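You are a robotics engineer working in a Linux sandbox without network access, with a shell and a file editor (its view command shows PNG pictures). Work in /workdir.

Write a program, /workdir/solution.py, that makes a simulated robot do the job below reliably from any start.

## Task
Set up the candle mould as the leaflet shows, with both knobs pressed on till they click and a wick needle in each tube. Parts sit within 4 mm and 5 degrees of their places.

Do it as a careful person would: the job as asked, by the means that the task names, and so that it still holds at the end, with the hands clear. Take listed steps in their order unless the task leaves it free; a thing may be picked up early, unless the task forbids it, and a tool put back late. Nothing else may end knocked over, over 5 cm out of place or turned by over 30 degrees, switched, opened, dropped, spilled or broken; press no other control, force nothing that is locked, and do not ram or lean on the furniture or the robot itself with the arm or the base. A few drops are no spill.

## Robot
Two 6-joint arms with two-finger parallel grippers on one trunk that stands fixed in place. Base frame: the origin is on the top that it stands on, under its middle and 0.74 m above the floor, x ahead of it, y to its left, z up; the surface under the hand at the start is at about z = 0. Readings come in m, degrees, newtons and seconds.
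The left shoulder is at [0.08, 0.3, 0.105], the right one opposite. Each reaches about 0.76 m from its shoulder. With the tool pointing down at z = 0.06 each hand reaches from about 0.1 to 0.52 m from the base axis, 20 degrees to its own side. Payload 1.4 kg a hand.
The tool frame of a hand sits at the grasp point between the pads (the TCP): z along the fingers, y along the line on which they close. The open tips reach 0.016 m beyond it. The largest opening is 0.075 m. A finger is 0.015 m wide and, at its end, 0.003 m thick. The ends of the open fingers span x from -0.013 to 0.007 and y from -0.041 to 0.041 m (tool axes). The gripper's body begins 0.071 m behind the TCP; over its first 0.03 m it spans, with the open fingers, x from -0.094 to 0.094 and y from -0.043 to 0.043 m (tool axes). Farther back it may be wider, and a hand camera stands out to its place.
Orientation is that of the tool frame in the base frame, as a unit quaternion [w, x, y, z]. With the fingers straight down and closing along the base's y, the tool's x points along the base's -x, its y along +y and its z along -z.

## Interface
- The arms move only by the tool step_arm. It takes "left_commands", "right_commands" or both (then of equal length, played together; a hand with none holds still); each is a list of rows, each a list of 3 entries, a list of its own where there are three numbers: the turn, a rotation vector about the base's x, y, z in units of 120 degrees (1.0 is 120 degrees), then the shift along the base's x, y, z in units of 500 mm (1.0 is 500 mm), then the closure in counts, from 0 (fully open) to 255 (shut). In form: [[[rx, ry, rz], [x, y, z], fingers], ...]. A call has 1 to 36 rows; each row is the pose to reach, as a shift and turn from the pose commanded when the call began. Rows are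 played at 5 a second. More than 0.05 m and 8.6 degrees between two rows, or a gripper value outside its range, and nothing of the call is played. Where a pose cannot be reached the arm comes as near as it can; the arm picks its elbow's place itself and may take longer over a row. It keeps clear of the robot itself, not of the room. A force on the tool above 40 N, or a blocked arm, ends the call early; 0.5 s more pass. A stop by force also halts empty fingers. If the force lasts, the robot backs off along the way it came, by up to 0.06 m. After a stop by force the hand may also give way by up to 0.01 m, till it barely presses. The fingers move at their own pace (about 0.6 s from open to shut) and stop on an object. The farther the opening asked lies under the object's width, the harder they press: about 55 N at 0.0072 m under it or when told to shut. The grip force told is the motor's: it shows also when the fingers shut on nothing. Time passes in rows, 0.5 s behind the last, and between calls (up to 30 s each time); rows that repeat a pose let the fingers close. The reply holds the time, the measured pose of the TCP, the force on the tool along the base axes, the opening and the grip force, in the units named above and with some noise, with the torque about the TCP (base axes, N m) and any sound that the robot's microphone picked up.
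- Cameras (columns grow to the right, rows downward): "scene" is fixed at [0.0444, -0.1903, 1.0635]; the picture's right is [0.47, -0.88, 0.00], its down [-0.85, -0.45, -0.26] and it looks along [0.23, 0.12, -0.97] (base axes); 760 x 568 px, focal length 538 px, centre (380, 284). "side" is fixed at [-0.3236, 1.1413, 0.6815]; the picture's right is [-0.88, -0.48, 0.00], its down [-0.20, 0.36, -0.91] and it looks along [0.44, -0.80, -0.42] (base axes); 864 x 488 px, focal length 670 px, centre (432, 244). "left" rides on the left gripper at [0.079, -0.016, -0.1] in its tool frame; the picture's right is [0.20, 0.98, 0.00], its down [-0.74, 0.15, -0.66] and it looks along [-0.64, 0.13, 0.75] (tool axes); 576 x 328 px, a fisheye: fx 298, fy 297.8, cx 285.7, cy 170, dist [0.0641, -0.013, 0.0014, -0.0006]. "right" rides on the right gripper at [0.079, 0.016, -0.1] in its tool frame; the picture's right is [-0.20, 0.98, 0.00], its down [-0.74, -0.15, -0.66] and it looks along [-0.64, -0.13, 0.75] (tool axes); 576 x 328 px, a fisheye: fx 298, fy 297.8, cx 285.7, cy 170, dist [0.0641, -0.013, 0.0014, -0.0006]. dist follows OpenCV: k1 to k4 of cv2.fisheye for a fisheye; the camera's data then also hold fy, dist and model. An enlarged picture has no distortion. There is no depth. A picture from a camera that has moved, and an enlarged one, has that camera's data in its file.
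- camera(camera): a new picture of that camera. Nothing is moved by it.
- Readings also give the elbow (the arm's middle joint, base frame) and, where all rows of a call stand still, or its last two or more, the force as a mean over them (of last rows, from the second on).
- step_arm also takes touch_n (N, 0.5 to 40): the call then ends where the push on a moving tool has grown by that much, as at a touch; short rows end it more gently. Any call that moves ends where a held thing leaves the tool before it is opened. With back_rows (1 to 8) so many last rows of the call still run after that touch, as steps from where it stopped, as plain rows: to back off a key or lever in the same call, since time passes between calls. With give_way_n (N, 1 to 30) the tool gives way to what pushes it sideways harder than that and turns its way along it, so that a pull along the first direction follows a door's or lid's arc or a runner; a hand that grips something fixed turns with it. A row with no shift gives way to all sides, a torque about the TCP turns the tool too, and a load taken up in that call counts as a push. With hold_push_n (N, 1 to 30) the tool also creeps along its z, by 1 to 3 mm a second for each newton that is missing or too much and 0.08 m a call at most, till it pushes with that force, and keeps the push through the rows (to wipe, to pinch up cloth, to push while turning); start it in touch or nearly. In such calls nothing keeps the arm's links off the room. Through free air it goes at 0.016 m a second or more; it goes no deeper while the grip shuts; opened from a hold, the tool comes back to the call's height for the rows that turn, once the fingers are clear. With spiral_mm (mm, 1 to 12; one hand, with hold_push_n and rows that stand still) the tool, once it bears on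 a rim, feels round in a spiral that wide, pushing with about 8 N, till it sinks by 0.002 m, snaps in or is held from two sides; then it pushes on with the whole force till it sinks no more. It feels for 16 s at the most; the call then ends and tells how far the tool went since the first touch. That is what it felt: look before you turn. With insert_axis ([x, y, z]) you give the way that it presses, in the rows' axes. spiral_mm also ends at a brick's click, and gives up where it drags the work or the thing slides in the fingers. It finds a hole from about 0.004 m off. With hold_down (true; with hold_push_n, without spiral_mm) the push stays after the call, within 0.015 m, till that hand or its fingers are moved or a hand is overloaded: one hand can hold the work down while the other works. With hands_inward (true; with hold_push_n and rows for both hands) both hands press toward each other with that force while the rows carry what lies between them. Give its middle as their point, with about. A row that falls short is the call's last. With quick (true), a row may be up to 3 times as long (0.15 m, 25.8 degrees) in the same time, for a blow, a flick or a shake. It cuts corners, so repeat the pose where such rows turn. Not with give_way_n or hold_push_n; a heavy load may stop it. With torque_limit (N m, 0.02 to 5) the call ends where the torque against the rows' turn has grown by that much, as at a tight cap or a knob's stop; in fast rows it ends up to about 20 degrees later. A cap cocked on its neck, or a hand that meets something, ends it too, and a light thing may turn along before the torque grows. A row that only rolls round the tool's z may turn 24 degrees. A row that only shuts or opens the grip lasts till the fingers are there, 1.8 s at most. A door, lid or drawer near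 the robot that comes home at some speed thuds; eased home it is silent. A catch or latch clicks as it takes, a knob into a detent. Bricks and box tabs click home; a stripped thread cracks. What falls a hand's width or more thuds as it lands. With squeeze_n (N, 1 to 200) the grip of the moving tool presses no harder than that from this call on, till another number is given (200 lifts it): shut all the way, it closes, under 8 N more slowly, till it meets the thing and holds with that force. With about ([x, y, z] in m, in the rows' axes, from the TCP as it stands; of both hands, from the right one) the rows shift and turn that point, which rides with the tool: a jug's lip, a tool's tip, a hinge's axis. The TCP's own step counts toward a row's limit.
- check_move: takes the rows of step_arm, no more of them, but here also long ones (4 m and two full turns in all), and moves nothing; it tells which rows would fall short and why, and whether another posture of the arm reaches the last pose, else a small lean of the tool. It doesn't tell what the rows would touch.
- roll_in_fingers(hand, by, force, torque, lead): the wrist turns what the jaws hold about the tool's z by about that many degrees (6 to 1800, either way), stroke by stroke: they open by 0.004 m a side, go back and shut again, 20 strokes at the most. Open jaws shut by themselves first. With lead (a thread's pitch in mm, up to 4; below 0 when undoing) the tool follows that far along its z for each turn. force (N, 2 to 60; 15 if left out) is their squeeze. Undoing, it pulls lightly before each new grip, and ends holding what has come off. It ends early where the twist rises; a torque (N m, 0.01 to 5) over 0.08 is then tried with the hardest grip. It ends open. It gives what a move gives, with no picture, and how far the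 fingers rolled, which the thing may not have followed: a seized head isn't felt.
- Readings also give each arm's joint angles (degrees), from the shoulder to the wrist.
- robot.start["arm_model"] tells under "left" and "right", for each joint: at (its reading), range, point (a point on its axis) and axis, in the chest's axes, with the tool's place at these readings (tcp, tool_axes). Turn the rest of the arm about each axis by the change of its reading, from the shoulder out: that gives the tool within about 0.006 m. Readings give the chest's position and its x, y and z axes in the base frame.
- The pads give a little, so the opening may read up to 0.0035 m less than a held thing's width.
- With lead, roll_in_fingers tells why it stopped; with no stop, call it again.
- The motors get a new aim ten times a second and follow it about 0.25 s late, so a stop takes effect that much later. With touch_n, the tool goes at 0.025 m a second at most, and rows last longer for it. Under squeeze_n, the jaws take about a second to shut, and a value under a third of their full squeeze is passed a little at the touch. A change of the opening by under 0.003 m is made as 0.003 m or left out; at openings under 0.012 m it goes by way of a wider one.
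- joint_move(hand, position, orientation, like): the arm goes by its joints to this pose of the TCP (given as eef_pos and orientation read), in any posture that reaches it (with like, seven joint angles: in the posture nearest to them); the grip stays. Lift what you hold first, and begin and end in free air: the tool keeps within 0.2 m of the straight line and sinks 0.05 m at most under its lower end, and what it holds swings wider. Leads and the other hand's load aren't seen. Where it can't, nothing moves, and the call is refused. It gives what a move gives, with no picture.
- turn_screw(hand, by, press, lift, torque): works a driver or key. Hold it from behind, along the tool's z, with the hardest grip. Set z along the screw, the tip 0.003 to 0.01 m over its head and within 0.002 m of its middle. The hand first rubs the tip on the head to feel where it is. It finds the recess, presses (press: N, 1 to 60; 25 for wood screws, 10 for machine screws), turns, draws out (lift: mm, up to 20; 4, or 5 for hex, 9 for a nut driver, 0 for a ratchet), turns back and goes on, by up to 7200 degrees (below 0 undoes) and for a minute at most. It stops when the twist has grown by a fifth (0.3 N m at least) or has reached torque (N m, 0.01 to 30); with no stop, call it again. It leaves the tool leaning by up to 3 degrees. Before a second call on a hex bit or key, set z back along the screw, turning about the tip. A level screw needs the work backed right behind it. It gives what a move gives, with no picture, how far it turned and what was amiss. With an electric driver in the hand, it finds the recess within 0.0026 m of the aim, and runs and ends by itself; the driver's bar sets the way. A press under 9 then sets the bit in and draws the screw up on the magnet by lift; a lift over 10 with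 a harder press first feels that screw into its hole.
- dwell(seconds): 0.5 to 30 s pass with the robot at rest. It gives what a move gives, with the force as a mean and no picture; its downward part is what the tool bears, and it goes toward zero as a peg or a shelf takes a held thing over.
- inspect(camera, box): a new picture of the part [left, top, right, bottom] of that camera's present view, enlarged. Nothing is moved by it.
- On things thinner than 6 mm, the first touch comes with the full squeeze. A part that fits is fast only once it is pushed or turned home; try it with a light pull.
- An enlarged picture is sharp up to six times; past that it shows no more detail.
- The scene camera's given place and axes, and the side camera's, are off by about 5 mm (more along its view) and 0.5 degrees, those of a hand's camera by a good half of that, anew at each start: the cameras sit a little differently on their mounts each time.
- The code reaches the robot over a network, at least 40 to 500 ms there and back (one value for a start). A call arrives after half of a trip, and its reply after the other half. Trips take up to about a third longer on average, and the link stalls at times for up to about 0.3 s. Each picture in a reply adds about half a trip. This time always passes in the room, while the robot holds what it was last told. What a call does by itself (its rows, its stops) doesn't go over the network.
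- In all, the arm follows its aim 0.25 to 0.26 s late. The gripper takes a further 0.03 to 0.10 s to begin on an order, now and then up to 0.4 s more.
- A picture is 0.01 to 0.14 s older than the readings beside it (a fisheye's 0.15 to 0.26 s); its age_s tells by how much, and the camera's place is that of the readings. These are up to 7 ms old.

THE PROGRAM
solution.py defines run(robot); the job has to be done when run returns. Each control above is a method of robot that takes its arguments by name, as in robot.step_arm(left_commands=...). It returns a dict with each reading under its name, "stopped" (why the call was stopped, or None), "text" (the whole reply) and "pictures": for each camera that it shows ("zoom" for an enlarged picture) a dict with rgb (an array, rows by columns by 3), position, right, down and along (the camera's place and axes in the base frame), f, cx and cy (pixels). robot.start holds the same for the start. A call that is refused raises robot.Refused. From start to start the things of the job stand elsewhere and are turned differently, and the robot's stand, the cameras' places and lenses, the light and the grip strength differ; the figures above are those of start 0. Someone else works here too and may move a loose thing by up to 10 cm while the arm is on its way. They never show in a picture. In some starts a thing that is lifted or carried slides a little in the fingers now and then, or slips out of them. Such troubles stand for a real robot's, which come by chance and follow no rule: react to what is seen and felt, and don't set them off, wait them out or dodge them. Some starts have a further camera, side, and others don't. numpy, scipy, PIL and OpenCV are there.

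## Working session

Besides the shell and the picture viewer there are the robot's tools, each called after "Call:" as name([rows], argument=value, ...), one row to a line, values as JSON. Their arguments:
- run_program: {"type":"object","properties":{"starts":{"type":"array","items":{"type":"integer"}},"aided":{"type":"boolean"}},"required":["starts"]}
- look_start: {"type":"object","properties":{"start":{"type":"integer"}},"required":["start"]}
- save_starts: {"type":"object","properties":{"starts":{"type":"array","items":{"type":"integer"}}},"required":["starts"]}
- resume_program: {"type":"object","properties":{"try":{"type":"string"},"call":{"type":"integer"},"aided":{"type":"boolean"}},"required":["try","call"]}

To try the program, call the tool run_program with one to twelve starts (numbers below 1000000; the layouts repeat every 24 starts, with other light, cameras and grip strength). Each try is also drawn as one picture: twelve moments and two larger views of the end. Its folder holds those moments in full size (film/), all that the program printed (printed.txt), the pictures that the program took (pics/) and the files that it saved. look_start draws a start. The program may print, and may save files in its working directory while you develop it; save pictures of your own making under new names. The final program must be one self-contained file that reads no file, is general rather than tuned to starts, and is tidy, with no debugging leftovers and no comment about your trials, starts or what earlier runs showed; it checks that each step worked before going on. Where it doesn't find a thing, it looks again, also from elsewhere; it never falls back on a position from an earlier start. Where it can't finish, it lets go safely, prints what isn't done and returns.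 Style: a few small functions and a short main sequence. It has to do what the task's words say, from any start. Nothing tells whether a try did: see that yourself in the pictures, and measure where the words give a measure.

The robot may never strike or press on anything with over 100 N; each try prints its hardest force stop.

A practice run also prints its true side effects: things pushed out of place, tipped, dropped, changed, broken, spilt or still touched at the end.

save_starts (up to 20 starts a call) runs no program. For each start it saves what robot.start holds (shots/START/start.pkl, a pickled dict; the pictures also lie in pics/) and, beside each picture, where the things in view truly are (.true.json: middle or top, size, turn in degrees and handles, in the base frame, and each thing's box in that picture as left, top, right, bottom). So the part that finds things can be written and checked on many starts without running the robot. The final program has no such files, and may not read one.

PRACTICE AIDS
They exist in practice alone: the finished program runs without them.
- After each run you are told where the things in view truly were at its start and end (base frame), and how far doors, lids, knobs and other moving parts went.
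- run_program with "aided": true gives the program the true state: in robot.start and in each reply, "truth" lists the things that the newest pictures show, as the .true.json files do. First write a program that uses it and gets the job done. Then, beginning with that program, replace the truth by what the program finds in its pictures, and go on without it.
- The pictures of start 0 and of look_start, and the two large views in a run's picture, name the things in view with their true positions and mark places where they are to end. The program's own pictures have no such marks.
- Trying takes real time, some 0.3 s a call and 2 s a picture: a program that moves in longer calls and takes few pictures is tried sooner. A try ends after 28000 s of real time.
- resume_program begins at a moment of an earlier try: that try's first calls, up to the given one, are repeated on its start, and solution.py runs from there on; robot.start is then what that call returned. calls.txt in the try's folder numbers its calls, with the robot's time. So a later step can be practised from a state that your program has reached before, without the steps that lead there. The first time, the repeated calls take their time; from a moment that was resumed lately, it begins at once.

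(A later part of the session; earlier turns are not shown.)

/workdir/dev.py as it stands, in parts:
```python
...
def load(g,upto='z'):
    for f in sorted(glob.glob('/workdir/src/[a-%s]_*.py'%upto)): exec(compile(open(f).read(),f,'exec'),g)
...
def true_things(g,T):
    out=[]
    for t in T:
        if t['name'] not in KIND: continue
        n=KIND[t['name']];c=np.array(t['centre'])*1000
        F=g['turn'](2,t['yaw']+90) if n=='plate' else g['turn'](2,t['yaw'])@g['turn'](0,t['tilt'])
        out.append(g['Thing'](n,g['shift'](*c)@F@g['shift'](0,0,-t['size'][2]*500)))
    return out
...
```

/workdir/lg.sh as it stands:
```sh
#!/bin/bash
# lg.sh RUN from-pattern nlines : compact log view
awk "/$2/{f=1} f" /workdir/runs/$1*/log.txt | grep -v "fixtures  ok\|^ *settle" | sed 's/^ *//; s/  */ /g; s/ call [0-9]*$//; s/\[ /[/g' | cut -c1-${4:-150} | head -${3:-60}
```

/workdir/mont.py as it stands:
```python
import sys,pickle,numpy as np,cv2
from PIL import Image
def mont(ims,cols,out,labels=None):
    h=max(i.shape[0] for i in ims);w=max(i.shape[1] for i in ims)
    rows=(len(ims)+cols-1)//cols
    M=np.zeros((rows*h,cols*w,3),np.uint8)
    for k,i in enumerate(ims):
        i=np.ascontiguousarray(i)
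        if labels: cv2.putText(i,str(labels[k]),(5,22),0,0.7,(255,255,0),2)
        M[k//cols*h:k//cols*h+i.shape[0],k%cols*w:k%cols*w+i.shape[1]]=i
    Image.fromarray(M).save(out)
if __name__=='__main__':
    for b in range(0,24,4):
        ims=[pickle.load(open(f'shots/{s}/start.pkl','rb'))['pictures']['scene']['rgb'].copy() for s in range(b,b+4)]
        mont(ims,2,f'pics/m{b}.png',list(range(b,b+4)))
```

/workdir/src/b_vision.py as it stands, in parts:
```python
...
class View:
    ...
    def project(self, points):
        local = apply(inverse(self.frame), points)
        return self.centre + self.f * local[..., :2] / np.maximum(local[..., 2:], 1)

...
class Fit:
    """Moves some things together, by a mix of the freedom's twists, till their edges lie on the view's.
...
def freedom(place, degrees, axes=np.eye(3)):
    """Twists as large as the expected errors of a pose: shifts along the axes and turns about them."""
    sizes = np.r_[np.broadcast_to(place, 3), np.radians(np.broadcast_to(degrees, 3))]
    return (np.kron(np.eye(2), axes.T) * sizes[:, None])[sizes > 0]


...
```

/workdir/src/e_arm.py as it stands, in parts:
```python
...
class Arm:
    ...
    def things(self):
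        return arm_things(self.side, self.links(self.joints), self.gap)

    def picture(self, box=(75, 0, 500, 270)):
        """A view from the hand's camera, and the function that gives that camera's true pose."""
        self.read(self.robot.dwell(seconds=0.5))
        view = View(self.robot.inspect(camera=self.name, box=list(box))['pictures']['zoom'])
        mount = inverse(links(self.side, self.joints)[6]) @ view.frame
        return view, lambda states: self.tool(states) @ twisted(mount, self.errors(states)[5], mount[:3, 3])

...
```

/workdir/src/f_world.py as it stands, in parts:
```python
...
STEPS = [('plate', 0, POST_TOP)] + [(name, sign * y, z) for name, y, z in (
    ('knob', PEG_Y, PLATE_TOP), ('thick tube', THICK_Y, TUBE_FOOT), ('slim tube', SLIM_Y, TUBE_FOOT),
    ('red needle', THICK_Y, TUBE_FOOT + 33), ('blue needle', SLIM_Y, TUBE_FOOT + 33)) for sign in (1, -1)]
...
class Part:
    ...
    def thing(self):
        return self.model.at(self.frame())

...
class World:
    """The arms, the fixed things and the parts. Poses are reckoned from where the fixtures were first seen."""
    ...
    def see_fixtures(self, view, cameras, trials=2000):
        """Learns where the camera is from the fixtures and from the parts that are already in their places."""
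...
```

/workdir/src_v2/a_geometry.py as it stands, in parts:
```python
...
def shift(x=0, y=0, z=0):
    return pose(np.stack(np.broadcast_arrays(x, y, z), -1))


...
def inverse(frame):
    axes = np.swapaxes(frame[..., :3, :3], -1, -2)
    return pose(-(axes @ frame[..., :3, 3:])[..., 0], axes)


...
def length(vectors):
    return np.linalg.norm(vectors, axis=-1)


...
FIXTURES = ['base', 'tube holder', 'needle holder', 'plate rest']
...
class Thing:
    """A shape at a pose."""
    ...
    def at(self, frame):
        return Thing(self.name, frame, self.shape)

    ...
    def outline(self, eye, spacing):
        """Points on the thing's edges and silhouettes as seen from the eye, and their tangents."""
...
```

Call:
run_program(starts=[0,3,2,5,9,12], aided=true)

```text
start 0: the program ran to its end; ended at 938 s after 734 calls; force stops 0; side effects: none; picture: runs/020_start0/film.png
truly, at the start (base frame, m): rack plate middle [0.247, -0.036, 0.013], turned -76.0 degrees; slim mould tube middle [0.308, 0.392, 0.067], turned -90.0 degrees; blue wick needle middle [0.346, -0.13, 0.062], turned -90.0 degrees; slim mould tube middle [0.308, 0.328, 0.067], turned -90.0 degrees; blue wick needle middle [0.346, -0.194, 0.062], turned -90.0 degrees; thick mould tube middle [0.392, 0.475, 0.015], turned -58.0 degrees; red wick needle middle [0.192, -0.257, 0.011], turned 68.0 degrees; thick mould tube middle [0.396, 0.104, 0.016], turned -176.0 degrees; red wick needle middle [0.252, -0.268, 0.011], turned -160.0 degrees; black knob middle [0.235, 0.196, 0.015], turned 159.0 degrees; black knob middle [0.113, 0.11, 0.015], turned -138.0 degrees; candle mould leaflet middle [0.562, 0.001, 0.133], turned -82.0 degrees
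truly, at the end (base frame, m): rack plate middle [0.331, 0.101, 0.081], turned -90.0 degrees; slim mould tube middle [0.33, 0.031, 0.069], turned -125.0 degrees; blue wick needle middle [0.346, -0.13, 0.062], turned -90.0 degrees; slim mould tube middle [0.33, 0.169, 0.069], turned -152.0 degrees; blue wick needle middle [0.346, -0.194, 0.062], turned -90.0 degrees; thick mould tube middle [0.33, 0.076, 0.069], turned 104.0 degrees; red wick needle middle [0.192, -0.257, 0.011], turned 68.0 degrees; thick mould tube middle [0.331, 0.125, 0.069], turned -1.0 degrees; red wick needle middle [0.331, -0.359, 0.011], turned 141.0 degrees; black knob middle [0.33, 0.208, 0.102], turned -161.0 degrees; black knob middle [0.33, -0.008, 0.102], turned 154.0 degrees
the thick tube does not lie as planned
the left arm stopped in row 5 (left hand): the held thing left the tool; the commanded pose is now the measured one
the red needle does not sit right
the red needle is not where it was
the red needle is not where it was
the red needle does not lie as planned
the right hand does not get to its place
1675, in g
    r = f(*a, **k)
  File "solution.py", line 1580, in look_round
    park(world, world.arms, posture)
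    ~~~~^^^^^^^^^^^^^^^^^^^^^^^^^^^^
  File "solution.py", line 1328, in park
    travel(world, arm, posture)
    ~~~~~~^^^^^^^^^^^^^^^^^^^^^
  File "solution.py", line 1313, in travel
    raise Trouble(f'the {arm.name} arm is held back')
<run_path>.Trouble: the right arm is held back

start 3: the program ran to its end; ended at 1197 s after 720 calls; force stops 0; side effects: none; picture: runs/020_start3/film.png
truly, at the start (base frame, m): rack plate middle [0.228, 0.1, 0.018], turned -90.0 degrees; slim mould tube middle [0.308, 0.392, 0.067], turned -90.0 degrees; blue wick needle middle [0.346, -0.13, 0.062], turned -90.0 degrees; slim mould tube middle [0.308, 0.328, 0.067], turned -90.0 degrees; blue wick needle middle [0.346, -0.194, 0.062], turned -90.0 degrees; thick mould tube middle [0.335, 0.262, 0.016], turned 90.0 degrees; red wick needle middle [0.299, -0.059, 0.011], turned -110.0 degrees; thick mould tube middle [0.458, 0.2, 0.016], turned -175.0 degrees; red wick needle middle [0.52, -0.204, 0.011], turned -116.0 degrees; black knob middle [0.147, 0.164, 0.015], turned 153.0 degrees; black knob middle [0.463, -0.038, 0.015], turned 3.0 degrees; candle mould leaflet middle [0.633, 0.134, 0.133], turned -90.0 degrees
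truly, at the end (base frame, m): rack plate middle [0.331, 0.101, 0.081], turned -90.0 degrees; slim mould tube middle [0.33, 0.032, 0.069], turned 122.0 degrees; blue wick needle middle [0.346, -0.13, 0.062], turned -90.0 degrees; slim mould tube middle [0.33, 0.168, 0.069], turned -164.0 degrees; blue wick needle middle [0.346, -0.194, 0.062], turned -90.0 degrees; thick mould tube middle [0.33, 0.076, 0.069], turned 34.0 degrees; red wick needle middle [0.33, 0.125, 0.097], turned 108.0 degrees; thick mould tube middle [0.33, 0.124, 0.069], turned 91.0 degrees; red wick needle middle [0.33, 0.076, 0.097], turned 86.0 degrees; black knob middle [0.33, 0.208, 0.102], turned 93.0 degrees; black knob middle [0.33, -0.008, 0.102], turned -37.0 degrees
the knob is not where it was
the red needle is not seen where it was put
no thick tube is found
no thick tube is found
no thick tube is found
no thick tube is found
no thick tube is found
no thick tube is found

start 2: the program ran to its end; ended at 1434 s after 1250 calls; force stops 0; side effects: none; picture: runs/020_start2/film.png
truly, at the start (base frame, m): rack plate middle [0.184, 0.064, 0.013], turned 123.0 degrees; slim mould tube middle [0.308, 0.392, 0.067], turned -90.0 degrees; blue wick needle middle [0.346, -0.13, 0.062], turned -90.0 degrees; slim mould tube middle [0.308, 0.328, 0.067], turned -90.0 degrees; blue wick needle middle [0.346, -0.194, 0.062], turned -90.0 degrees; thick mould tube middle [0.314, 0.469, 0.016], turned 108.0 degrees; red wick needle middle [0.09, -0.104, 0.011], turned -108.0 degrees; thick mould tube middle [0.471, 0.166, 0.015], turned 70.0 degrees; red wick needle middle [0.368, -0.273, 0.011], turned -130.0 degrees; black knob middle [0.421, -0.015, 0.015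], turned -132.0 degrees; black knob middle [0.42, 0.041, 0.015], turned -102.0 degrees; candle mould leaflet middle [0.599, 0.008, 0.133], turned -101.0 degrees
truly, at the end (base frame, m): rack plate middle [0.331, 0.101, 0.081], turned 90.0 degrees; slim mould tube middle [0.33, 0.031, 0.069], turned -179.0 degrees; blue wick needle middle [0.331, 0.168, 0.097], turned -50.0 degrees; slim mould tube middle [0.33, 0.169, 0.069], turned 155.0 degrees; blue wick needle middle [0.33, 0.031, 0.097], turned -114.0 degrees; thick mould tube middle [0.33, 0.124, 0.069], turned 91.0 degrees; red wick needle middle [0.33, 0.124, 0.097], turned 110.0 degrees; thick mould tube middle [0.331, 0.076, 0.069], turned 55.0 degrees; red wick needle middle [0.332, 0.077, 0.097], turned -14.0 degrees; black knob middle [0.33, -0.008, 0.102], turned -110.0 degrees; black knob middle [0.33, 0.208, 0.102], turned -36.0 degrees
the red needle is not seen in the hand
the red needle is not seen in the hand
the red needle is not seen in the hand
the red needle is not seen in the hand
the red needle is not seen in the hand
the red needle does not lie as planned
the red needle is not where it was
no thick tube is found
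the thick tube does not sit right
the thick tube does not sit right
the red needle is not seen in the hand

start 5: the program ran to its end; ended at 1184 s after 897 calls; force stops 0; side effects: none; picture: runs/020_start5/film.png
truly, at the start (base frame, m): rack plate middle [0.175, 0.156, 0.013], turned 94.0 degrees; slim mould tube middle [0.308, 0.392, 0.067], turned -90.0 degrees; blue wick needle middle [0.346, -0.13, 0.062], turned -90.0 degrees; slim mould tube middle [0.308, 0.328, 0.067], turned -90.0 degrees; blue wick needle middle [0.346, -0.194, 0.062], turned -90.0 degrees; thick mould tube middle [0.27, 0.137, 0.025], turned -28.0 degrees; red wick needle middle [0.274, -0.301, 0.011], turned 102.0 degrees; thick mould tube middle [0.404, 0.275, 0.015], turned -82.0 degrees; red wick needle middle [0.426, -0.013, 0.011], turned -166.0 degrees; black knob middle [0.394, 0.179, 0.015], turned 126.0 degrees; black knob middle [0.167, -0.056, 0.015], turned 101.0 degrees; candle mould leaflet middle [0.618, 0.087, 0.133], turned -87.0 degrees
truly, at the end (base frame, m): rack plate middle [0.331, 0.101, 0.081], turned -90.0 degrees; slim mould tube middle [0.33, 0.031, 0.069], turned 123.0 degrees; blue wick needle middle [0.331, 0.168, 0.097], turned -52.0 degrees; slim mould tube middle [0.33, 0.169, 0.069], turned -149.0 degrees; blue wick needle middle [0.33, 0.031, 0.097], turned -67.0 degrees; thick mould tube middle [0.33, 0.124, 0.069], turned -62.0 degrees; red wick needle middle [0.33, 0.125, 0.097], turned 176.0 degrees; thick mould tube middle [0.33, 0.076, 0.069], turned -60.0 degrees; red wick needle middle [0.329, 0.076, 0.097], turned 90.0 degrees; black knob middle [0.33, -0.008, 0.102], turned 141.0 degrees; black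 knob middle [0.33, 0.208, 0.102], turned 86.0 degrees
the thick tube does not lie as planned
the thick tube does not lie as planned
the thick tube does not lie as planned
the red needle is not seen where it was put

start 9: the program ran to its end; ended at 997 s after 608 calls; force stops 0; side effects: none; picture: runs/020_start9/film.png
truly, at the start (base frame, m): rack plate middle [0.169, -0.006, 0.006], turned -116.0 degrees; slim mould tube middle [0.308, 0.192, 0.067], turned -90.0 degrees; blue wick needle middle [0.346, -0.33, 0.062], turned -90.0 degrees; slim mould tube middle [0.308, 0.128, 0.067], turned -90.0 degrees; blue wick needle middle [0.346, -0.394, 0.062], turned -90.0 degrees; thick mould tube middle [0.383, 0.067, 0.016], turned 101.0 degrees; red wick needle middle [0.413, -0.211, 0.015], turned 71.0 degrees; thick mould tube middle [0.47, 0.193, 0.015], turned 140.0 degrees; red wick needle middle [0.231, -0.363, 0.011], turned -100.0 degrees; black knob middle [0.522, -0.407, 0.015], turned 155.0 degrees; black knob middle [0.134, -0.172, 0.015], turned 5.0 degrees
truly, at the end (base frame, m): rack plate middle [0.33, -0.099, 0.081], turned -90.0 degrees; slim mould tube middle [0.331, -0.169, 0.069], turned -82.0 degrees; blue wick needle middle [0.346, -0.33, 0.062], turned -90.0 degrees; slim mould tube middle [0.33, -0.031, 0.069], turned 180.0 degrees; blue wick needle middle [0.346, -0.394, 0.062], turned -90.0 degrees; thick mould tube middle [0.33, -0.124, 0.069], turned 75.0 degrees; red wick needle middle [0.33, -0.076, 0.097], turned 106.0 degrees; thick mould tube middle [0.33, -0.076, 0.069], turned 158.0 degrees; red wick needle middle [0.231, -0.363, 0.011], turned -100.0 degrees; black knob middle [0.33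, 0.008, 0.102], turned -176.0 degrees; black knob middle [0.33, -0.208, 0.102], turned -10.0 degrees
no red needle is found
there is no way to hold the thick tube
there is no way to hold the thick tube
there is no way to hold the thick tube
there is no way to hold the thick tube
there is no way to hold the thick tube
there is no way to hold the thick tube
there is no way to hold the thick tube

start 12: the program ran to its end; ended at 1136 s after 828 calls; force stops 0; side effects: none; picture: runs/020_start12/film.png
truly, at the start (base frame, m): rack plate middle [0.226, 0.12, 0.018], turned 91.0 degrees; slim mould tube middle [0.308, 0.442, 0.067], turned -90.0 degrees; blue wick needle middle [0.346, -0.08, 0.062], turned -90.0 degrees; slim mould tube middle [0.308, 0.378, 0.067], turned -90.0 degrees; blue wick needle middle [0.346, -0.144, 0.062], turned -90.0 degrees; thick mould tube middle [0.25, 0.449, 0.015], turned -26.0 degrees; red wick needle middle [0.164, -0.098, 0.011], turned -23.0 degrees; thick mould tube middle [0.38, 0.321, 0.015], turned -81.0 degrees; red wick needle middle [0.572, -0.09, 0.011], turned 33.0 degrees; black knob middle [0.187, 0.279, 0.015], turned 45.0 degrees; black knob middle [0.431, 0.045, 0.015], turned 107.0 degrees; candle mould leaflet middle [0.61, 0.238, 0.133], turned -80.0 degrees
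truly, at the end (base frame, m): rack plate middle [0.331, 0.15, 0.081], turned 90.0 degrees; slim mould tube middle [0.33, 0.081, 0.069], turned 105.0 degrees; blue wick needle middle [0.331, 0.219, 0.097], turned -42.0 degrees; slim mould tube middle [0.33, 0.219, 0.069], turned -123.0 degrees; blue wick needle middle [0.331, 0.081, 0.097], turned -3.0 degrees; thick mould tube middle [0.33, 0.174, 0.069], turned 32.0 degrees; red wick needle middle [0.331, 0.174, 0.097], turned 26.0 degrees; thick mould tube middle [0.33, 0.126, 0.069], turned 46.0 degrees; red wick needle middle [0.33, 0.126, 0.097], turned 136.0 degrees; black knob middle [0.33, 0.042, 0.102], turned 162.0 degrees; black knob middle [0.33, 0.258, 0.102], turned 63.0 degrees
the thick tube does not lie as planned
the thick tube does not lie as planned
the thick tube does not lie as planned
```

```bash
cd /workdir; for s in 0 3 2 5 9 12; do echo "== $s $(tail -1 runs/020_start$s/log.txt)"; done; ./lg.sh 020_start0 "take red" 125 150 | grep -v "^cmd\|^glide \[" | cut -c1-170
```

```text
== 0 end t506
== 3 end t605
== 2 end t744
== 5 end t600
== 9 end t593
== 12 end t578
```

```bash
cd /workdir && cat > lg.sh <<'EOF'
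#!/bin/bash
# lg.sh RUN_startN from-pattern nlines width [skip]: compact log view
awk "/$2/{f=1} f" /workdir/runs/$1/log.txt | grep -v "fixtures  ok\|^ *settle\|^ *cmd\|^ *glide \[" | sed 's/^ *//; s/  */ /g; s/ call [0-9]* t[0-9]*$//; s/\[ /[/g; s/\. / /g; s/\.\]/]/g; s/ needle/N/g; s/ part / /' | cut -c1-${4:-150} | tail -n +${5:-1} | head -${3:-60}
EOF
grep -n "red needle" runs/020_start0/log.txt | head -3; grep -n "TROUBLE\|!!\|\*\*" runs/020_start0/log.txt | cut -c1-150
```

```text
11:    v1 part red needle ok q0.85 len482 moved [ 0.   0.  -0.1] [0.1 0.  0. ] err [-2.2  0.1 -0.3] true [ -77. -368.   11.] yaw -160.0 tilt 80
12:    v1 part red needle ok q0.67 len448 moved [-0.3  0.2  0.4] [0.2 0.4 0. ] err [ 1.5 -1.1  0.2] true [-137. -357.   11.] yaw 68.0 tilt 80
392:> carry  red needle[ -79. -368.   11.] move(right cost 3.0 lean 50 at [ 11.6   0.  108.1])to[ 0. 24. 97.] call 521 t358
104:      !! call 139 step_arm None ['heard: snap']
146:      !! call 206 step_arm None ['heard: snap']
160:    TROUBLE the thick tube does not lie as planned
161:  TROUBLE the thick tube does not lie as planned
190:    !! call 255 step_arm stopped in row 5 (left hand): the held thing left the tool; the commanded pose is now the measured one []
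191:    TROUBLE the left arm stopped in row 5 (left hand): the held thing left the tool; the commanded pose is now the measured one
192:  TROUBLE the left arm stopped in row 5 (left hand): the held thing left the tool; the commanded pose is now the measured one
194:  ** new place thick mould tube [407. 130.  16.] tilt 90 nearest old 3
426:        ** new place rack plate [331. 101.  81.] tilt 0 nearest old 2
435:    TROUBLE the red needle does not sit right
436:  TROUBLE the red needle does not sit right
462:    TROUBLE the red needle is not where it was
463:  TROUBLE the red needle is not where it was
486:    TROUBLE the red needle is not where it was
487:  TROUBLE the red needle is not where it was
507:    TROUBLE the red needle does not lie as planned
508:  TROUBLE the red needle does not lie as planned
547:      ** new place red wick needle [ 337. -346.   29.] tilt 112 nearest old 4
549:      ** new place red wick needle [ 332. -358.   13.] tilt 84 nearest old 8
550:      ** new place red wick needle [ 331. -359.   11.] tilt 80 nearest old 2
561:    !! call 708 step_arm None ["right hand out of reach, approached as far as the arm can: row 16 (row 16: the arm would meet the robot's body; sh
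562:    !! call 710 step_arm None ["right hand out of reach, approached as far as the arm can: row 1 (row 1: the arm would meet the robot's body; shor
563:    !! call 711 step_arm None ["right hand out of reach, approached as far as the arm can: row 1 (row 1: the arm would meet the robot's body; shor
568:    !! call 720 step_arm None ["right hand out of reach, approached as far as the arm can: row 5 (row 5: the arm would meet the robot's body; shor
569:    !! call 721 step_arm None ["right hand out of reach, approached as far as the arm can: row 1 (row 1: the arm would meet the robot's body; shor
570:    TROUBLE the right hand does not get to its place
571:  TROUBLE the right hand does not get to its place
577:  !! call 731 step_arm None ['right hand out of reach, approached as far as the arm can: row 7 (row 7: joint 4 at its end (1 is at the shoulder); 
578:  !! call 732 step_arm None ['right hand out of reach, approached as far as the arm can: row 5 (row 5: joint 4 at its end (1 is at the shoulder); 
579:  !! call 733 step_arm None ['right hand out of reach, approached as far as the arm can: row 1 (row 1: joint 4 at its end (1 is at the shoulder); 
580:  !! call 734 step_arm None ['right hand out of reach, approached as far as the arm can: row 5 (row 5: joint 4 at its end (1 is at the shoulder); 
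581:  TROUBLE the right arm is held back
587:    r = f(*a, **k)
592:    r = f(*a, **k)
616:    r = f(*a, **k)
```

```bash
cd /workdir && sed -n 148,196p runs/020_start0/log.txt | grep -v "fixtures  ok\|^ *settle\|^ *cmd" | sed 's/^ *//; s/  */ /g; s/\[ /[/g' | cut -c1-150; echo ......; ./lg.sh 020_start0 "carry  red" 125 165 | grep -v "^> \(look_round\|survey\|let_go\|line_up\|move_home\|lower\|slide\)" | cut -c1-165
```

```text
glide [0. 0. 22.] off [0.3 -0.2 1.1] [0. 0. -0.1] F [0. -1.3 -1. ] gap 39.6 lead 0.4 call 211
glide [0. 0. 33.] off [-0.5 -0.1 0.6] [0. 0. 0.] F [-1. -2. -0.5] gap 39.6 lead 0.4 call 213
> move_home to[0. 24. 69.] call 213 t182
> carry thick tube[57. 365. 15.] move(left cost 7.6 lean 90 at [8. 0. 107.])to[0. 24. 69.] call 213 t186
> take thick tube[57. 365. 15.] move(left cost 7.6 lean 90 at [8. 0. 107.])to[0. 24. 69.] call 215 t189
glide [1. -3.4 -1.1] off [0.4 1.2 0.6] [0.1 -0.4 0.3] F [3.1 1.9 1.2] gap 55.4 lead 0.6 call 218
v27 part thick tube ok q0.66 len301 moved [-6.9 2.8 0.8] [-0.1 0. -1.6] err [-12.5 -7.1 1.3] true [63. 375. 15.] yaw -58.0 tilt 90
best of 1 q0.89 off 13.6 179.9
v27 part thick tube ok q0.89 len385 moved [0. 0. 0.] [0. -0. -0.] err [-0.9 0.1 1.6] true [63. 375. 15.] yaw -58.0 tilt 90
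TROUBLE the thick tube does not lie as planned
TROUBLE the thick tube does not lie as planned
> let_go left call 220 t191
glide held [0. 0. 40.] off [3.1 1.4 -26.6] [0.3 -0.4 -0.1] F [-4. -2.9 -1.9] gap 55.4 lead 0.5 call 224
> let_go right call 224 t192
glide [0. 0. 0.] off [-0.1 0.1 -0. ] [0. -0.2 0. ] F [-0.4 -0.3 0. ] gap 39.6 lead 0.3 call 225
> look_round call 225 t192
> survey call 230 t195
> move_home to[0. 24. 69.] call 230 t197
> carry thick tube[67. 5. 15.] move(left cost 8.3 lean -60 at [-5.9 0. 107.7])to[0. 24. 69.] call 230 t201
> take thick tube[67. 5. 15.] move(left cost 8.3 lean -60 at [-5.9 0. 107.7])to[0. 24. 69.] call 230 t201
glide [-0.8 -2.6 -4.5] off [-0.2 1.4 0.3] [0. -0.3 0.1] F [0.3 0.1 0.3] gap 42.3 lead 0.6 call 234
v29 part thick tube ok q0.91 len309 moved [-0.9 0.1 0.9] [0.2 0. 0. ] err [-1.1 0.7 0.3] true [67. 4. 16.] yaw -176.0 tilt 90
best of 1 q0.58 off 21.5 177.4
glide [-1. -1.5 -31.6] off [-0.2 -1.3 0.6] [-0.2 0.1 -0.3] F [1.4 0.3 0.4] gap 42.3 lead 0.4 call 238
v30 part thick tube ok q0.77 len255 moved [0.1 -0.4 -0.3] [-0.1 -0. -0. ] err [-1.1 0.2 0. ] true [67. 4. 16.] yaw -176.0 tilt 90
best of 1 q0.58 off 18.6 178.9
glide [0.3 1. -23. ] off [-1. -1.6 1.8] [-0.1 0. -0.2] F [0.8 0.1 2.2] gap 42.3 lead 0.5 call 244
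glide [0. 0. 55.] off [-0.4 0.8 0.2] [0.1 0.3 0.2] F [-0.7 -0.4 -2.2] gap 29.8 lead 1.1 call 252
> put thick tube[65. 4. 72.] to[0. 24. 69.] call 252 t210
v31 part thick tube ok q0.72 len214 moved [-1.1 0. -1.5] [-0.1 0. 0.5] err [-0.8 -0.3 0.2] true [66. 5. 70.] yaw -176.0 tilt 90
best of 2 q0.62 off 9.1 1.1
!! call 255 step_arm stopped in row 5 (left hand): the held thing left the tool; the commanded pose is now the measured one []
TROUBLE the left arm stopped in row 5 (left hand): the held thing left the tool; the commanded pose is now the measured one
TROUBLE the left arm stopped in row 5 (left hand): the held thing left the tool; the commanded pose is now the measured one
> let_go left call 255 t213
** new place thick mould tube [407. 130. 16.] tilt 90 nearest old 3
glide held [0. 0. 40.] off [8.4 -2.1 -10. ] [-0.6 -2.2 0.1] F [1.6 -0.4 1.1] gap 12.1 lead 0.6 call 262
......
> carry redN[-79 -368 11] move(right cost 3.0 lean 50 at [11.6 0 108.1])to[0 24 97]
> take redN[-79 -368 11] move(right cost 3.0 lean 50 at [11.6 0 108.1])to[0 24 97]
v63 redN ok q0.79 len471 moved [-0.2 -1 0.8] [-0.5 -0.2 -0 ] err [-2.1 -0.8 0.4] true [-77 -368 11] yaw -160.0 tilt 80
v64 redN ok q0.81 len471 moved [0 -0 0.4] [-0.1 -0 0.1] err [-2 -0.7 0.7] true [-77 -368 11] yaw -160.0 tilt 80
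> put redN[-79 -369 66] to[0 24 97]
v65 redN ok q0.92 len425 moved [-1.1 -0.8 0.6] [-0.6 0 -1.4] err [-1.5 -0.5 0.6] true [-78 -369 66] yaw -162.0 tilt 80
best of 1 q0.92 off 0.0 0.1
v66 redN ok q0.64 len494 moved [-1.5 -0.8 -1.3] [-0.3 1.4 -0 ] err [-0.3 0.6 0 ] true [0 21 190] yaw 166.0 tilt 0
best of 13 q0.70 off 6.8 3.6
v67 redN ok q0.71 len498 moved [-1.1 -0.9 -1.4] [-0.4 1.3 -0 ] err [-0.3 0.5 -0.5] true [0 23 187] yaw 166.0 tilt 0
best of 1 q0.71 off 0.1 0.0
v68 redN ok q0.66 len347 moved [-0.9 0.5 -1.4] [0.7 0.7 0 ] err [0.4 2.8 -0.1] true [0 22 112] yaw 166.0 tilt 0
best of 1 q0.65 off 0.4 0.3
** new place rack plate [331 101 81] tilt 0 nearest old 2
glide held [0 0 -29.8] off [2.3 6.2 25.9] [2.1 -1.2 0.2] F [2 -0.2 2.1] gap 14.1 lead 0.3 call 573
= True z 152.5
> release redN[4 33 97] to[0 24 97]
v69 redN ok q0.70 len253 moved [2 4.2 -0.8] [-0.9 1.8 -0 ] err [-1 2.2 -0.8] true [3 26 97] yaw 166.0 tilt 2
TROUBLE the redN does not sit right
TROUBLE the redN does not sit right
v71 thick tube ok q0.56 len392 moved [-0.1 -0.1 0.1] [-0.1 0 -0.1] err [318.3 -473.8 -53.4] true [1 -24 69] yaw 104.0 tilt 0
> move_aside redN[2 28 96]
> detour
= move(right cost 2.8 lean 80 at [8.2 0 100.4])to[58 -409 11]
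= move(right cost 2.8 lean 80 at [8.2 0 100.4])to[58 -409 11]
> carry redN[2 28 96] move(right cost 2.8 lean 80 at [8.2 0 100.4])to[58 -409 11]
> take redN[2 28 96] move(right cost 2.8 lean 80 at [8.2 0 100.4])to[58 -409 11]
v72 redN ok q0.60 len325 moved [0.7 -1.4 0.7] [-0.7 -0.3 0 ] err [-0.3 0.7 0 ] true [3 26 97] yaw 166.0 tilt 2
v73 redN FAIL q0.39 len430 moved [0 0 0] [0 0 0] err [-0.1 0.8 0 ] true [3 26 97] yaw 166.0 tilt 2
v73 redN FAIL q0.40 len432 moved [0 0 0] [0 0 0] err [-0.1 0.8 0 ] true [3 26 97] yaw 166.0 tilt 2
v73 redN FAIL q0.40 len432 moved [0 0 0] [0 0 0] err [-0.1 0.8 0 ] true [3 26 97] yaw 166.0 tilt 2
TROUBLE the redN is not where it was
TROUBLE the redN is not where it was
v74 redN ok q0.53 len345 moved [-0.5 -0.3 -0 ] [0 0.3 0 ] err [-6.2 -4.8 24 ] true [3 26 97] yaw 166.0 tilt 2
v75 thick tube ok q0.57 len394 moved [-0.1 -0.1 0.2] [-0.2 0 -0.1] err [318.5 -476 -53.3] true [1 -24 69] yaw 104.0 tilt 0
> move_aside redN[-3 21 121]
> detour
= move(right cost 3.2 lean 80 at [8.2 0 100.4])to[58 -409 11]
= move(right cost 3.2 lean 80 at [8.2 0 100.4])to[58 -409 11]
> carry redN[-3 21 121] move(right cost 3.2 lean 80 at [8.2 0 100.4])to[58 -409 11]
> take redN[-3 21 121] move(right cost 3.2 lean 80 at [8.2 0 100.4])to[58 -409 11]
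v76 redN FAIL q0.23 len377 moved [0 0 0] [0 0 0] err [-6.2 -4.8 24 ] true [3 26 97] yaw 166.0 tilt 2
v76 redN FAIL q0.20 len304 moved [0 0 0] [0 0 0] err [-6.2 -4.8 24 ] true [3 26 97] yaw 166.0 tilt 2
TROUBLE the redN is not where it was
TROUBLE the redN is not where it was
v77 thick tube FAIL q0.00 len0 moved [0 0 0] [0 0 0] err [-297.1 -93.4 -9.9] true [1 -24 69] yaw 104.0 tilt 0
v77 redN ok q0.56 len326 moved [0.1 -0.2 0 ] [-0.2 -0 -0 ] err [-3.3 -2.7 12 ] true [3 26 97] yaw 166.0 tilt 2
> move_aside redN[-0 23 109]
> detour
= move(right cost 4.4 lean 70 at [8.2 0 101.9])to[-1 -451 11]
= move(right cost 4.4 lean 70 at [8.2 0 101.9])to[-1 -451 11]
> carry redN[-0 23 109] move(right cost 4.4 lean 70 at [8.2 0 101.9])to[-1 -451 11]
> take redN[-0 23 109] move(right cost 4.4 lean 70 at [8.2 0 101.9])to[-1 -451 11]
v78 redN ok q0.65 len412 moved [1.7 3.2 -11.5] [-1.1 2 -0 ] err [-1.6 0.4 0.5] true [3 26 97] yaw 166.0 tilt 2
TROUBLE the redN does not lie as planned
TROUBLE the redN does not lie as planned
> move_aside redN[1 26 98]
> detour
= move(right cost 4.9 lean 70 at [8.2 0 101.9])to[-1 -451 11]
= move(right cost 4.9 lean 70 at [8.2 0 101.9])to[-1 -451 11]
> carry redN[1 26 98] move(right cost 4.9 lean 70 at [8.2 0 101.9])to[-1 -451 11]
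> take redN[1 26 98] move(right cost 4.9 lean 70 at [8.2 0 101.9])to[-1 -451 11]
v80 redN ok q0.52 len432 moved [0.9 1.2 -0.3] [0.4 -0.5 0 ] err [-0.7 1.6 0.2] true [3 26 97] yaw 166.0 tilt 2
v81 redN ok q0.55 len319 moved [-0.2 -0.2 0.1] [-0.1 0 0 ] err [-1 1.4 0.3] true [3 26 97] yaw 166.0 tilt 2
> put redN[1 28 151] to[-1 -451 11]
v82 redN ok q0.65 len426 moved [-0.2 0.3 0.8] [0.3 0.4 -0 ] err [-1.5 2.2 1.1] true [3 26 151] yaw 165.0 tilt 2
best of 13 q0.66 off 0.2 0.2
v83 redN ok q0.85 len450 moved [0.4 1.5 0.3] [-0.2 0.2 -0.5] err [-1.1 -1.2 1.7] true [5 -446 68] yaw 134.0 tilt 80
best of 1 q0.84 off 0.3 0.2
glide held [0 0 -30] off [4.5 3.6 18 ] [0.6 -1.6 0.3] F [2.1 1 1.9] gap 14.5 lead 0.3 call 697
= True z 19.2
> release redN[5 -448 2]
** new place red wickN [337 -346 29] tilt 112 nearest old 4
** new place red wickN [332 -358 13] tilt 84 nearest old 8
** new place red wickN [331 -359 11] tilt 80 nearest old 2
v84 redN ok q0.83 len440 moved [1.7 -8.6 0.4] [-0.6 -0.4 3.9] err [-0.9 -1 0.3] true [2 -459 11] yaw 141.0 tilt 80
> detour
= move(right cost 31.2 lean -130 at [-7.4 0 105.4])to[-160 -113 16]
> carry thick tube[-296 -117 59] move(right cost 31.2 lean -130 at [-7.4 0 105.4])to[-160 -113 16]
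> take thick tube[-296 -117 59] move(right cost 31.2 lean -130 at [-7.4 0 105.4])to[-160 -113 16]
!! call 708 step_arm None ["right hand out of reach, approached as far as the arm can: row 16 (row 16: the arm would meet the robot's body; short by 0.006 m and 0.0 
!! call 710 step_arm None ["right hand out of reach, approached as far as the arm can: row 1 (row 1: the arm would meet the robot's body; short by 0.01 m and 1.0 deg
!! call 711 step_arm None ["right hand out of reach, approached as far as the arm can: row 1 (row 1: the arm would meet the robot's body; short by 0.003 m and 1.0 de
glide held [-1 -1 -35.5] off [0.2 -7.7 52.6] [-1.2 -0 -0.3] F [0.3 0 -1.3] gap 54.6 lead 3.5 call 712
v85 fixtures FAIL q0.00 len0 moved [0 0 0] [0 0 0] 
glide held [0.6 8.1 -85.1] off [0.2 -8.8 107 ] [-1.2 -0 -0.3] F [-0.5 -0.3 -0.7] gap 54.6 lead 3.5 call 717
v86 fixtures FAIL q0.00 len0 moved [0 0 0] [0 0 0] 
!! call 720 step_arm None ["right hand out of reach, approached as far as the arm can: row 5 (row 5: the arm would meet the robot's body; short by 0.015 m and 0.0 de
!! call 721 step_arm None ["right hand out of reach, approached as far as the arm can: row 1 (row 1: the arm would meet the robot's body; short by 0.007 m and 2.0 de
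TROUBLE the right hand does not get to its place
TROUBLE the right hand does not get to its place
!! call 731 step_arm None ['right hand out of reach, approached as far as the arm can: row 7 (row 7: joint 4 at its end (1 is at the shoulder); short by 0.014 m and 
!! call 732 step_arm None ['right hand out of reach, approached as far as the arm can: row 5 (row 5: joint 4 at its end (1 is at the shoulder); short by 0.011 m and 
!! call 733 step_arm None ['right hand out of reach, approached as far as the arm can: row 1 (row 1: joint 4 at its end (1 is at the shoulder); short by 0.033 m and 
!! call 734 step_arm None ['right hand out of reach, approached as far as the arm can: row 5 (row 5: joint 4 at its end (1 is at the shoulder); short by 0.015 m and 
TROUBLE the right arm is held back
Traceback (most recent call last):
```

```bash
cd /workdir && grep "out of reach" runs/020_start0/log.txt | sed -n '1p;3p;7p' | cut -c1-420; ./lg.sh 020_start2 "carry  red" 40 165 | grep -v "^> \(look_round\|survey\|let_go\|line_up\|move_home\|lower\|slide\)\|^TROUBLE" | cut -c1-165; echo; grep -n "red needle" runs/020_start9/log.txt | grep " v[0-9]* " | head -4 | cut -c1-170;  grep -n "knob" runs/020_start3/log.txt | head -12 | sed 's/^ *//; s/  */ /g'| cut -c1-170; grep -h "\*\*" runs/020_start[3259]/log.txt runs/020_start12/log.txt | sed 's/^ *//' | head -30
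```

```text
    !! call 708 step_arm None ["right hand out of reach, approached as far as the arm can: row 16 (row 16: the arm would meet the robot's body; short by 0.006 m and 0.0 degrees)"]
    !! call 711 step_arm None ["right hand out of reach, approached as far as the arm can: row 1 (row 1: the arm would meet the robot's body; short by 0.003 m and 1.0 degrees)"]
  !! call 732 step_arm None ['right hand out of reach, approached as far as the arm can: row 5 (row 5: joint 4 at its end (1 is at the shoulder); short by 0.011 m and 2.0 degrees)']
> carry redN[-241 -203 11] move(right cost 3.0 lean 90 at [8 0 99])to[-0 24 97]
> take redN[-241 -203 11] move(right cost 3.0 lean 90 at [8 0 99])to[-0 24 97]
v66 fixtures FAIL q0.00 len0 moved [0 0 0] [0 0 0] 
v66 redN ok q0.90 len476 moved [0.5 0.1 -1.3] [0.1 0 0.5] err [-1 0.7 -1.6] true [-239 -204 11] yaw -108.0 tilt 80
v67 fixtures FAIL q0.00 len0 moved [0 0 0] [0 0 0] 
v67 redN ok q0.88 len478 moved [-0.2 -0.1 0 ] [-0 -0.1 -0 ] err [-1.2 0.6 -1.5] true [-239 -204 11] yaw -108.0 tilt 80
> put redN[-240 -203 64] to[-0 24 97]
v68 fixtures FAIL q0.00 len0 moved [0 0 0] [0 0 0] 
v68 redN ok q0.91 len378 moved [0.3 0.7 1.8] [-0.3 -1.7 0.9] err [-0.6 1 -1 ] true [-240 -203 67] yaw -106.0 tilt 81
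best of 1 q0.92 off 0.3 0.4
v69 fixtures FAIL q0.00 len0 moved [0 0 0] [0 0 0] 
v69 redN ok q0.68 len430 moved [-2.2 -1.6 -0.9] [-1.1 1.5 0 ] err [0.9 1.4 2.8] true [-4 26 191] yaw 110.0 tilt 0
best of 1 q0.64 off 0.7 1.0
v70 fixtures FAIL q0.00 len0 moved [0 0 0] [0 0 0] 
v70 redN ok q0.66 len428 moved [-1.9 -1.2 -0.6] [-0.6 1.4 -0 ] err [1.9 1.4 3.7] true [-4 25 184] yaw 110.0 tilt 1
best of 1 q0.64 off 0.5 0.5
v71 redN ok q0.74 len431 moved [-2.5 -1.3 -1.1] [-1.3 1.7 -0 ] err [2.9 -1.2 1.8] true [-2 22 182] yaw 110.0 tilt 1
best of 1 q0.74 off 0.6 0.4
v72 fixtures FAIL q0.00 len0 moved [0 0 0] [0 0 0] 
v72 redN ok q0.73 len422 moved [-2 -1.4 -0.7] [-1.2 1.3 -0 ] err [1.9 -0.4 2.3] true [-1 25 184] yaw 110.0 tilt 0
best of 1 q0.72 off 0.7 0.5
v73 redN ok q0.84 len262 moved [-2.4 -1.2 -0.9] [-0.9 1.6 0 ] err [0.5 -0.3 1.7] true [-2 25 109] yaw 110.0 tilt 0
best of 1 q0.84 off 1.1 0.5
v74 redN ok q0.88 len249 moved [-2 -1.1 -0.7] [-0.9 1.6 0 ] err [0.6 -0.1 1.5] true [-1 24 108] yaw 110.0 tilt 0
best of 1 q0.88 off 0.9 0.5
glide held [0 0 -27.5] off [0.8 1.5 28.6] [2.4 -0.7 -0 ] F [0.4 0 -0.7] gap 14.2 lead 0.5 call 585
= True z 144.9
> release redN[3 27 100] to[-0 24 97]
v75 redN ok q0.87 len210 moved [0.6 0.1 0.1] [-0 -0.2 0 ] err [-0.4 0.1 0.1] true [1 24 97] yaw 110.0 tilt 0
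> carry redN[37 -373 11] move(right cost 7.6 lean -70 at [-9.7 0 106.6])to[0 -24 97]
> take redN[37 -373 11] move(right cost 7.6 lean -70 at [-9.7 0 106.6])to[0 -24 97]
v76 redN ok q0.90 len435 moved [1.6 -1.1 -0.9] [-0.2 -0.4 0.6] err [-0.5 -1.4 -1 ] true [39 -373 11] yaw -130.0 tilt 80
v77 redN ok q0.86 len349 moved [0.1 -0.1 -0.1] [0 0 0] err [-0.1 -1.2 -1.2] true [39 -373 11] yaw -130.0 tilt 80
** new place red wickN [370 -274 11] tilt 80 nearest old 2
> put redN[39 -374 65] to[0 -24 97]

11:    v1 part red needle ok q0.82 len491 moved [-0.2  0.1  0.5] [ 0.2  0.7 -0.1] err [-1.  -0.1 -0.2] true [  84. -111.   15.] yaw 71.0 tilt 87
351:    v59 part red needle ok q0.81 len486 moved [ 0.9 -1.  -1.6] [-0.1 -0.4  0.1] err [-0.2 -1.1 -1.8] true [  84. -111.   15.] yaw 71.0 tilt 87
354:    v60 part red needle ok q0.80 len473 moved [-0.  -0.1 -0.1] [-0.   0.1  0. ] err [-0.3 -1.2 -2. ] true [  84. -111.   15.] yaw 71.0 tilt 87
362:    v61 part red needle ok q0.80 len391 moved [1.  1.3 1.5] [ 0.2  0.3 -2.1] err [-0.3 -1.3 -2.5] true [  84. -110.   72.] yaw 69.0 tilt 88
7: v1 part knob ok q0.94 len151 moved [-0. 0. 0.] [-0.1 0.1 -0. ] err [-0.5 -0.5 0. ] true [ 134. -138. 15.] yaw 3.0 tilt 0
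8: v1 part knob ok q0.90 len137 moved [-0. 0. 0.] [-0. 0. -0.] err [-0.8 0.8 0. ] true [-182. 64. 15.] yaw 153.0 tilt 0
72:> carry knob[-183. 65. 15.] move(left cost 0.7 lean 20 at [ 4.6 0. 27.8])to[ -0. 108. 102.] call 92 t142
73: > take knob[-183. 65. 15.] move(left cost 0.7 lean 20 at [ 4.6 0. 27.8])to[ -0. 108. 102.] call 92 t142
77: v16 part knob ok q0.97 len203 moved [ 1.2 -0.4 0.1] [ 0.2 -0.1 -0. ] err [0.4 0.4 0.1] true [-182. 64. 15.] yaw 153.0 tilt 0
80: v17 part knob ok q0.98 len207 moved [-0. 0.1 0.1] [ 0. -0. -0.] err [0.4 0.4 0.2] true [-182. 64. 15.] yaw 153.0 tilt 0
86: > put knob[-182. 65. 70.] to[ -0. 108. 102.] call 111 t151
88: v18 part knob ok q0.86 len135 moved [ 0.5 -0.4 0.1] [-0.2 -0.4 0. ] err [ 1.2 -0.2 0.9] true [-183. 64. 70.] yaw 152.0 tilt 0
90: > lower knob[ -2. 106. 160.] call 114 t154
92: v19 part knob ok q0.96 len137 moved [ 0.4 -0.6 -0.1] [ 0.1 -0.2 -0. ] err [ 0.2 -1.5 -0.5] true [ -2. 108. 160.] yaw 93.0 tilt 0
94: > line_up knob[ -2. 107. 160.] 0 1 call 116 t157
97: v20 part knob ok q0.96 len137 moved [ 0.4 -1. -0. ] [-0.3 -0.1 0. ] err [ 0.1 -0.8 -0.1] true [ 0. 108. 120.] yaw 93.0 tilt 0
** new place rack plate [329. 101.  81.] tilt 0 nearest old 2
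** new place thick mould tube [439. 243.  15.] tilt 90 nearest old 7
** new place thick mould tube [437. 244.  15.] tilt 90 nearest old 2
** new place red wick needle [ 370. -274.   11.] tilt 80 nearest old 2
** new place red wick needle [330.  75.  97.] tilt 0 nearest old 9
** new place red wick needle [ 321. -364.   11.] tilt 80 nearest old 2
** new place rack plate [331. 101.  81.] tilt 0 nearest old 2
** new place red wick needle [332.  77.  97.] tilt 2 nearest old 3
** new place slim mould tube [331. 168.  69.] tilt 0 nearest old 2
** new place slim mould tube [331.  32.  69.] tilt 2 nearest old 2
** new place blue wick needle [330.  31.  97.] tilt 0 nearest old 2
** new place black knob [417.  -9.  15.] tilt 0 nearest old 54
** new place thick mould tube [334. 259.  16.] tilt 90 nearest old 3
** new place red wick needle [330.  76.  97.] tilt 0 nearest old 2
** new place thick mould tube [ 225. -163.   16.] tilt 90 nearest old 4
** new place thick mould tube [ 236. -170.   16.] tilt 90 nearest old 9
** new place thick mould tube [ 242. -173.   15.] tilt 90 nearest old 7
** new place thick mould tube [183. 375.  15.] tilt 90 nearest old 2
** new place thick mould tube [ 248. -177.   16.] tilt 90 nearest old 7
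** new place thick mould tube [ 250. -179.   15.] tilt 90 nearest old 3
** new place slim mould tube [331.  32.  69.] tilt 2 nearest old 2
** new place black knob [ 523. -409.   15.] tilt 0 nearest old 2
** new place rack plate [ 331. -100.   81.] tilt 0 nearest old 2
** new place thick mould tube [331. -75.  69.] tilt 1 nearest old 2
** new place red wick needle [330. -76.  97.] tilt 0 nearest old 3
** new place thick mould tube [157. 332.  16.] tilt 90 nearest old 17
** new place red wick needle [331. 174.  97.] tilt 0 nearest old 2
** new place slim mould tube [331.  79.  69.] tilt 2 nearest old 3
** new place blue wick needle [332.  82.  97.] tilt 1 nearest old 4
```

```bash
cd /workdir && cat > rp.py <<'EOF'
"""offline replay of dumped looks"""
import glob,pickle,json,numpy as np,cv2
from dev import *
load(globals())
class Fake:
    Refused=ValueError
    def __init__(s,start,tape): s.start=start; s.tape=list(tape)
    def _next(s,**k):
        o=s.tape.pop(0); return dict(o,pictures={k:dict(p,rgb=cv2.imdecode(p['rgb'],1)) for k,p in o['pictures'].items()})
    dwell=inspect=camera=_next
START=pickle.load(open('/workdir/shots/0/start.pkl','rb'))
def restore(path):
    d=pickle.load(open(path,'rb'));S=d['state'];w=World(Fake(START,d['tape']))
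    n=len(S['mean']);w.belief.mean[:n]=S['mean'];w.belief.spread[:n,:n]=S['spread']
    if S['origin'] is not None:
        w.origin=S['origin'];w.fixtures=[Thing(k,w.origin) for k in FIXTURES];w.slots=[Thing(k,w.origin@shift(0,y,z)) for k,y,z in STEPS]
    w.leaflet=[Thing('leaflet',f) for f in S['leaflet']];w.tried=[w.slots[k] for k in S['tried']];w.misses=[Thing(*m) for m in S['misses']]
    for a,s in zip(w.arms,S['arms']): a.__dict__.update(s)
    for p,s in zip(w.parts,S['parts']):
        p.__dict__.update(s);p.slot=None if s['slot'] is None else w.slots[s['slot']];p.hand=None if s['hand'] is None else w.arms[s['hand']]
    args=[w.parts[x] if k=='part' else w.arms[x] if k=='arm' else x for k,x in d['args']]
    T={}
    for o in d['tape']:
        for t in o.get('truth') or []: T[(t['name'],tuple(t['centre']))]=t
    true=[t.at(inverse(S['shift'])@shift(-1,0,0)@t.frame) for t in true_things(globals(),list(T.values()))] if S.get('shift') is not None else []
    return d['name'],w,args,true
def dumps(pattern): return sorted(glob.glob('/workdir/runs/%s/d*.pkl'%pattern))
def nearest(true,thing):
    c=[t for t in true if t.name==thing.name]
    return min(c,key=lambda t:length(t.middle-thing.middle)) if c else None
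def crop(view,thing,img=None,size=330,pad=1.5):
    p=view.project(thing.outline(view.eye,5)[0]);c=(p.min(0)+p.max(0))/2;h=max(np.ptp(p,axis=0).max()*pad/2,40);k=size/2/h
    return cv2.warpAffine(view.rgb if img is None else img,np.array([[k,0,size/2-k*c[0]],[0,k,size/2-k*c[1]]]),(size,size),flags=cv2.INTER_CUBIC),lambda q:(q-c)*k+size/2
def overlay(view,thing,fit,**k):
    im,m=crop(view,thing,**k)
    if hasattr(fit,'found') and len(fit.found)==len(fit.edges.points):
        for p,ok in zip(m(view.project(fit.edges.points)),fit.found): cv2.circle(im,tuple(np.round(p*16).astype(int).tolist()),14,(0,255,0) if ok else (255,0,255),-1,cv2.LINE_AA,4)
    return im
EOF
cat > /tmp/t1.py <<'EOF'
import sys; sys.path.insert(0,'/workdir')
from rp import *
ims=[];labs=[]
for f in dumps('020_start2')+dumps('020_start0'):
    name,w,args,true=restore(f)
    if name=='scene_picture': continue
    part=args[0] if name=='check_load' else args[1]
    if 'red' not in part.name: continue
    n=int(f[-7:-4]); s=f.split('/')[3][4:]
    if (s,n) not in [('start2',k) for k in (66,69,78,79,80,84)]+[('start0',k) for k in (66,69,73,80)]: continue
    arm=part.hand or args[0]
    view,cam=arm.picture();w.see_fixtures(view,cam);view.frame=cam(w.belief.mean)
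    t=nearest(true,part.thing())
    fit=Fit(view,[t],w.things(part),freedom(2,1.5),t.middle,t.spacing)
    ims+=[crop(view,t)[0],overlay(view,t,fit)];labs+=['%s %d'%(s,n),'q%.2f'%fit.quality]
mont(ims,5 if 0 else 6,'/workdir/pics/v.png',labs)
EOF
python /tmp/t1.py
```

```text
(no output)
```

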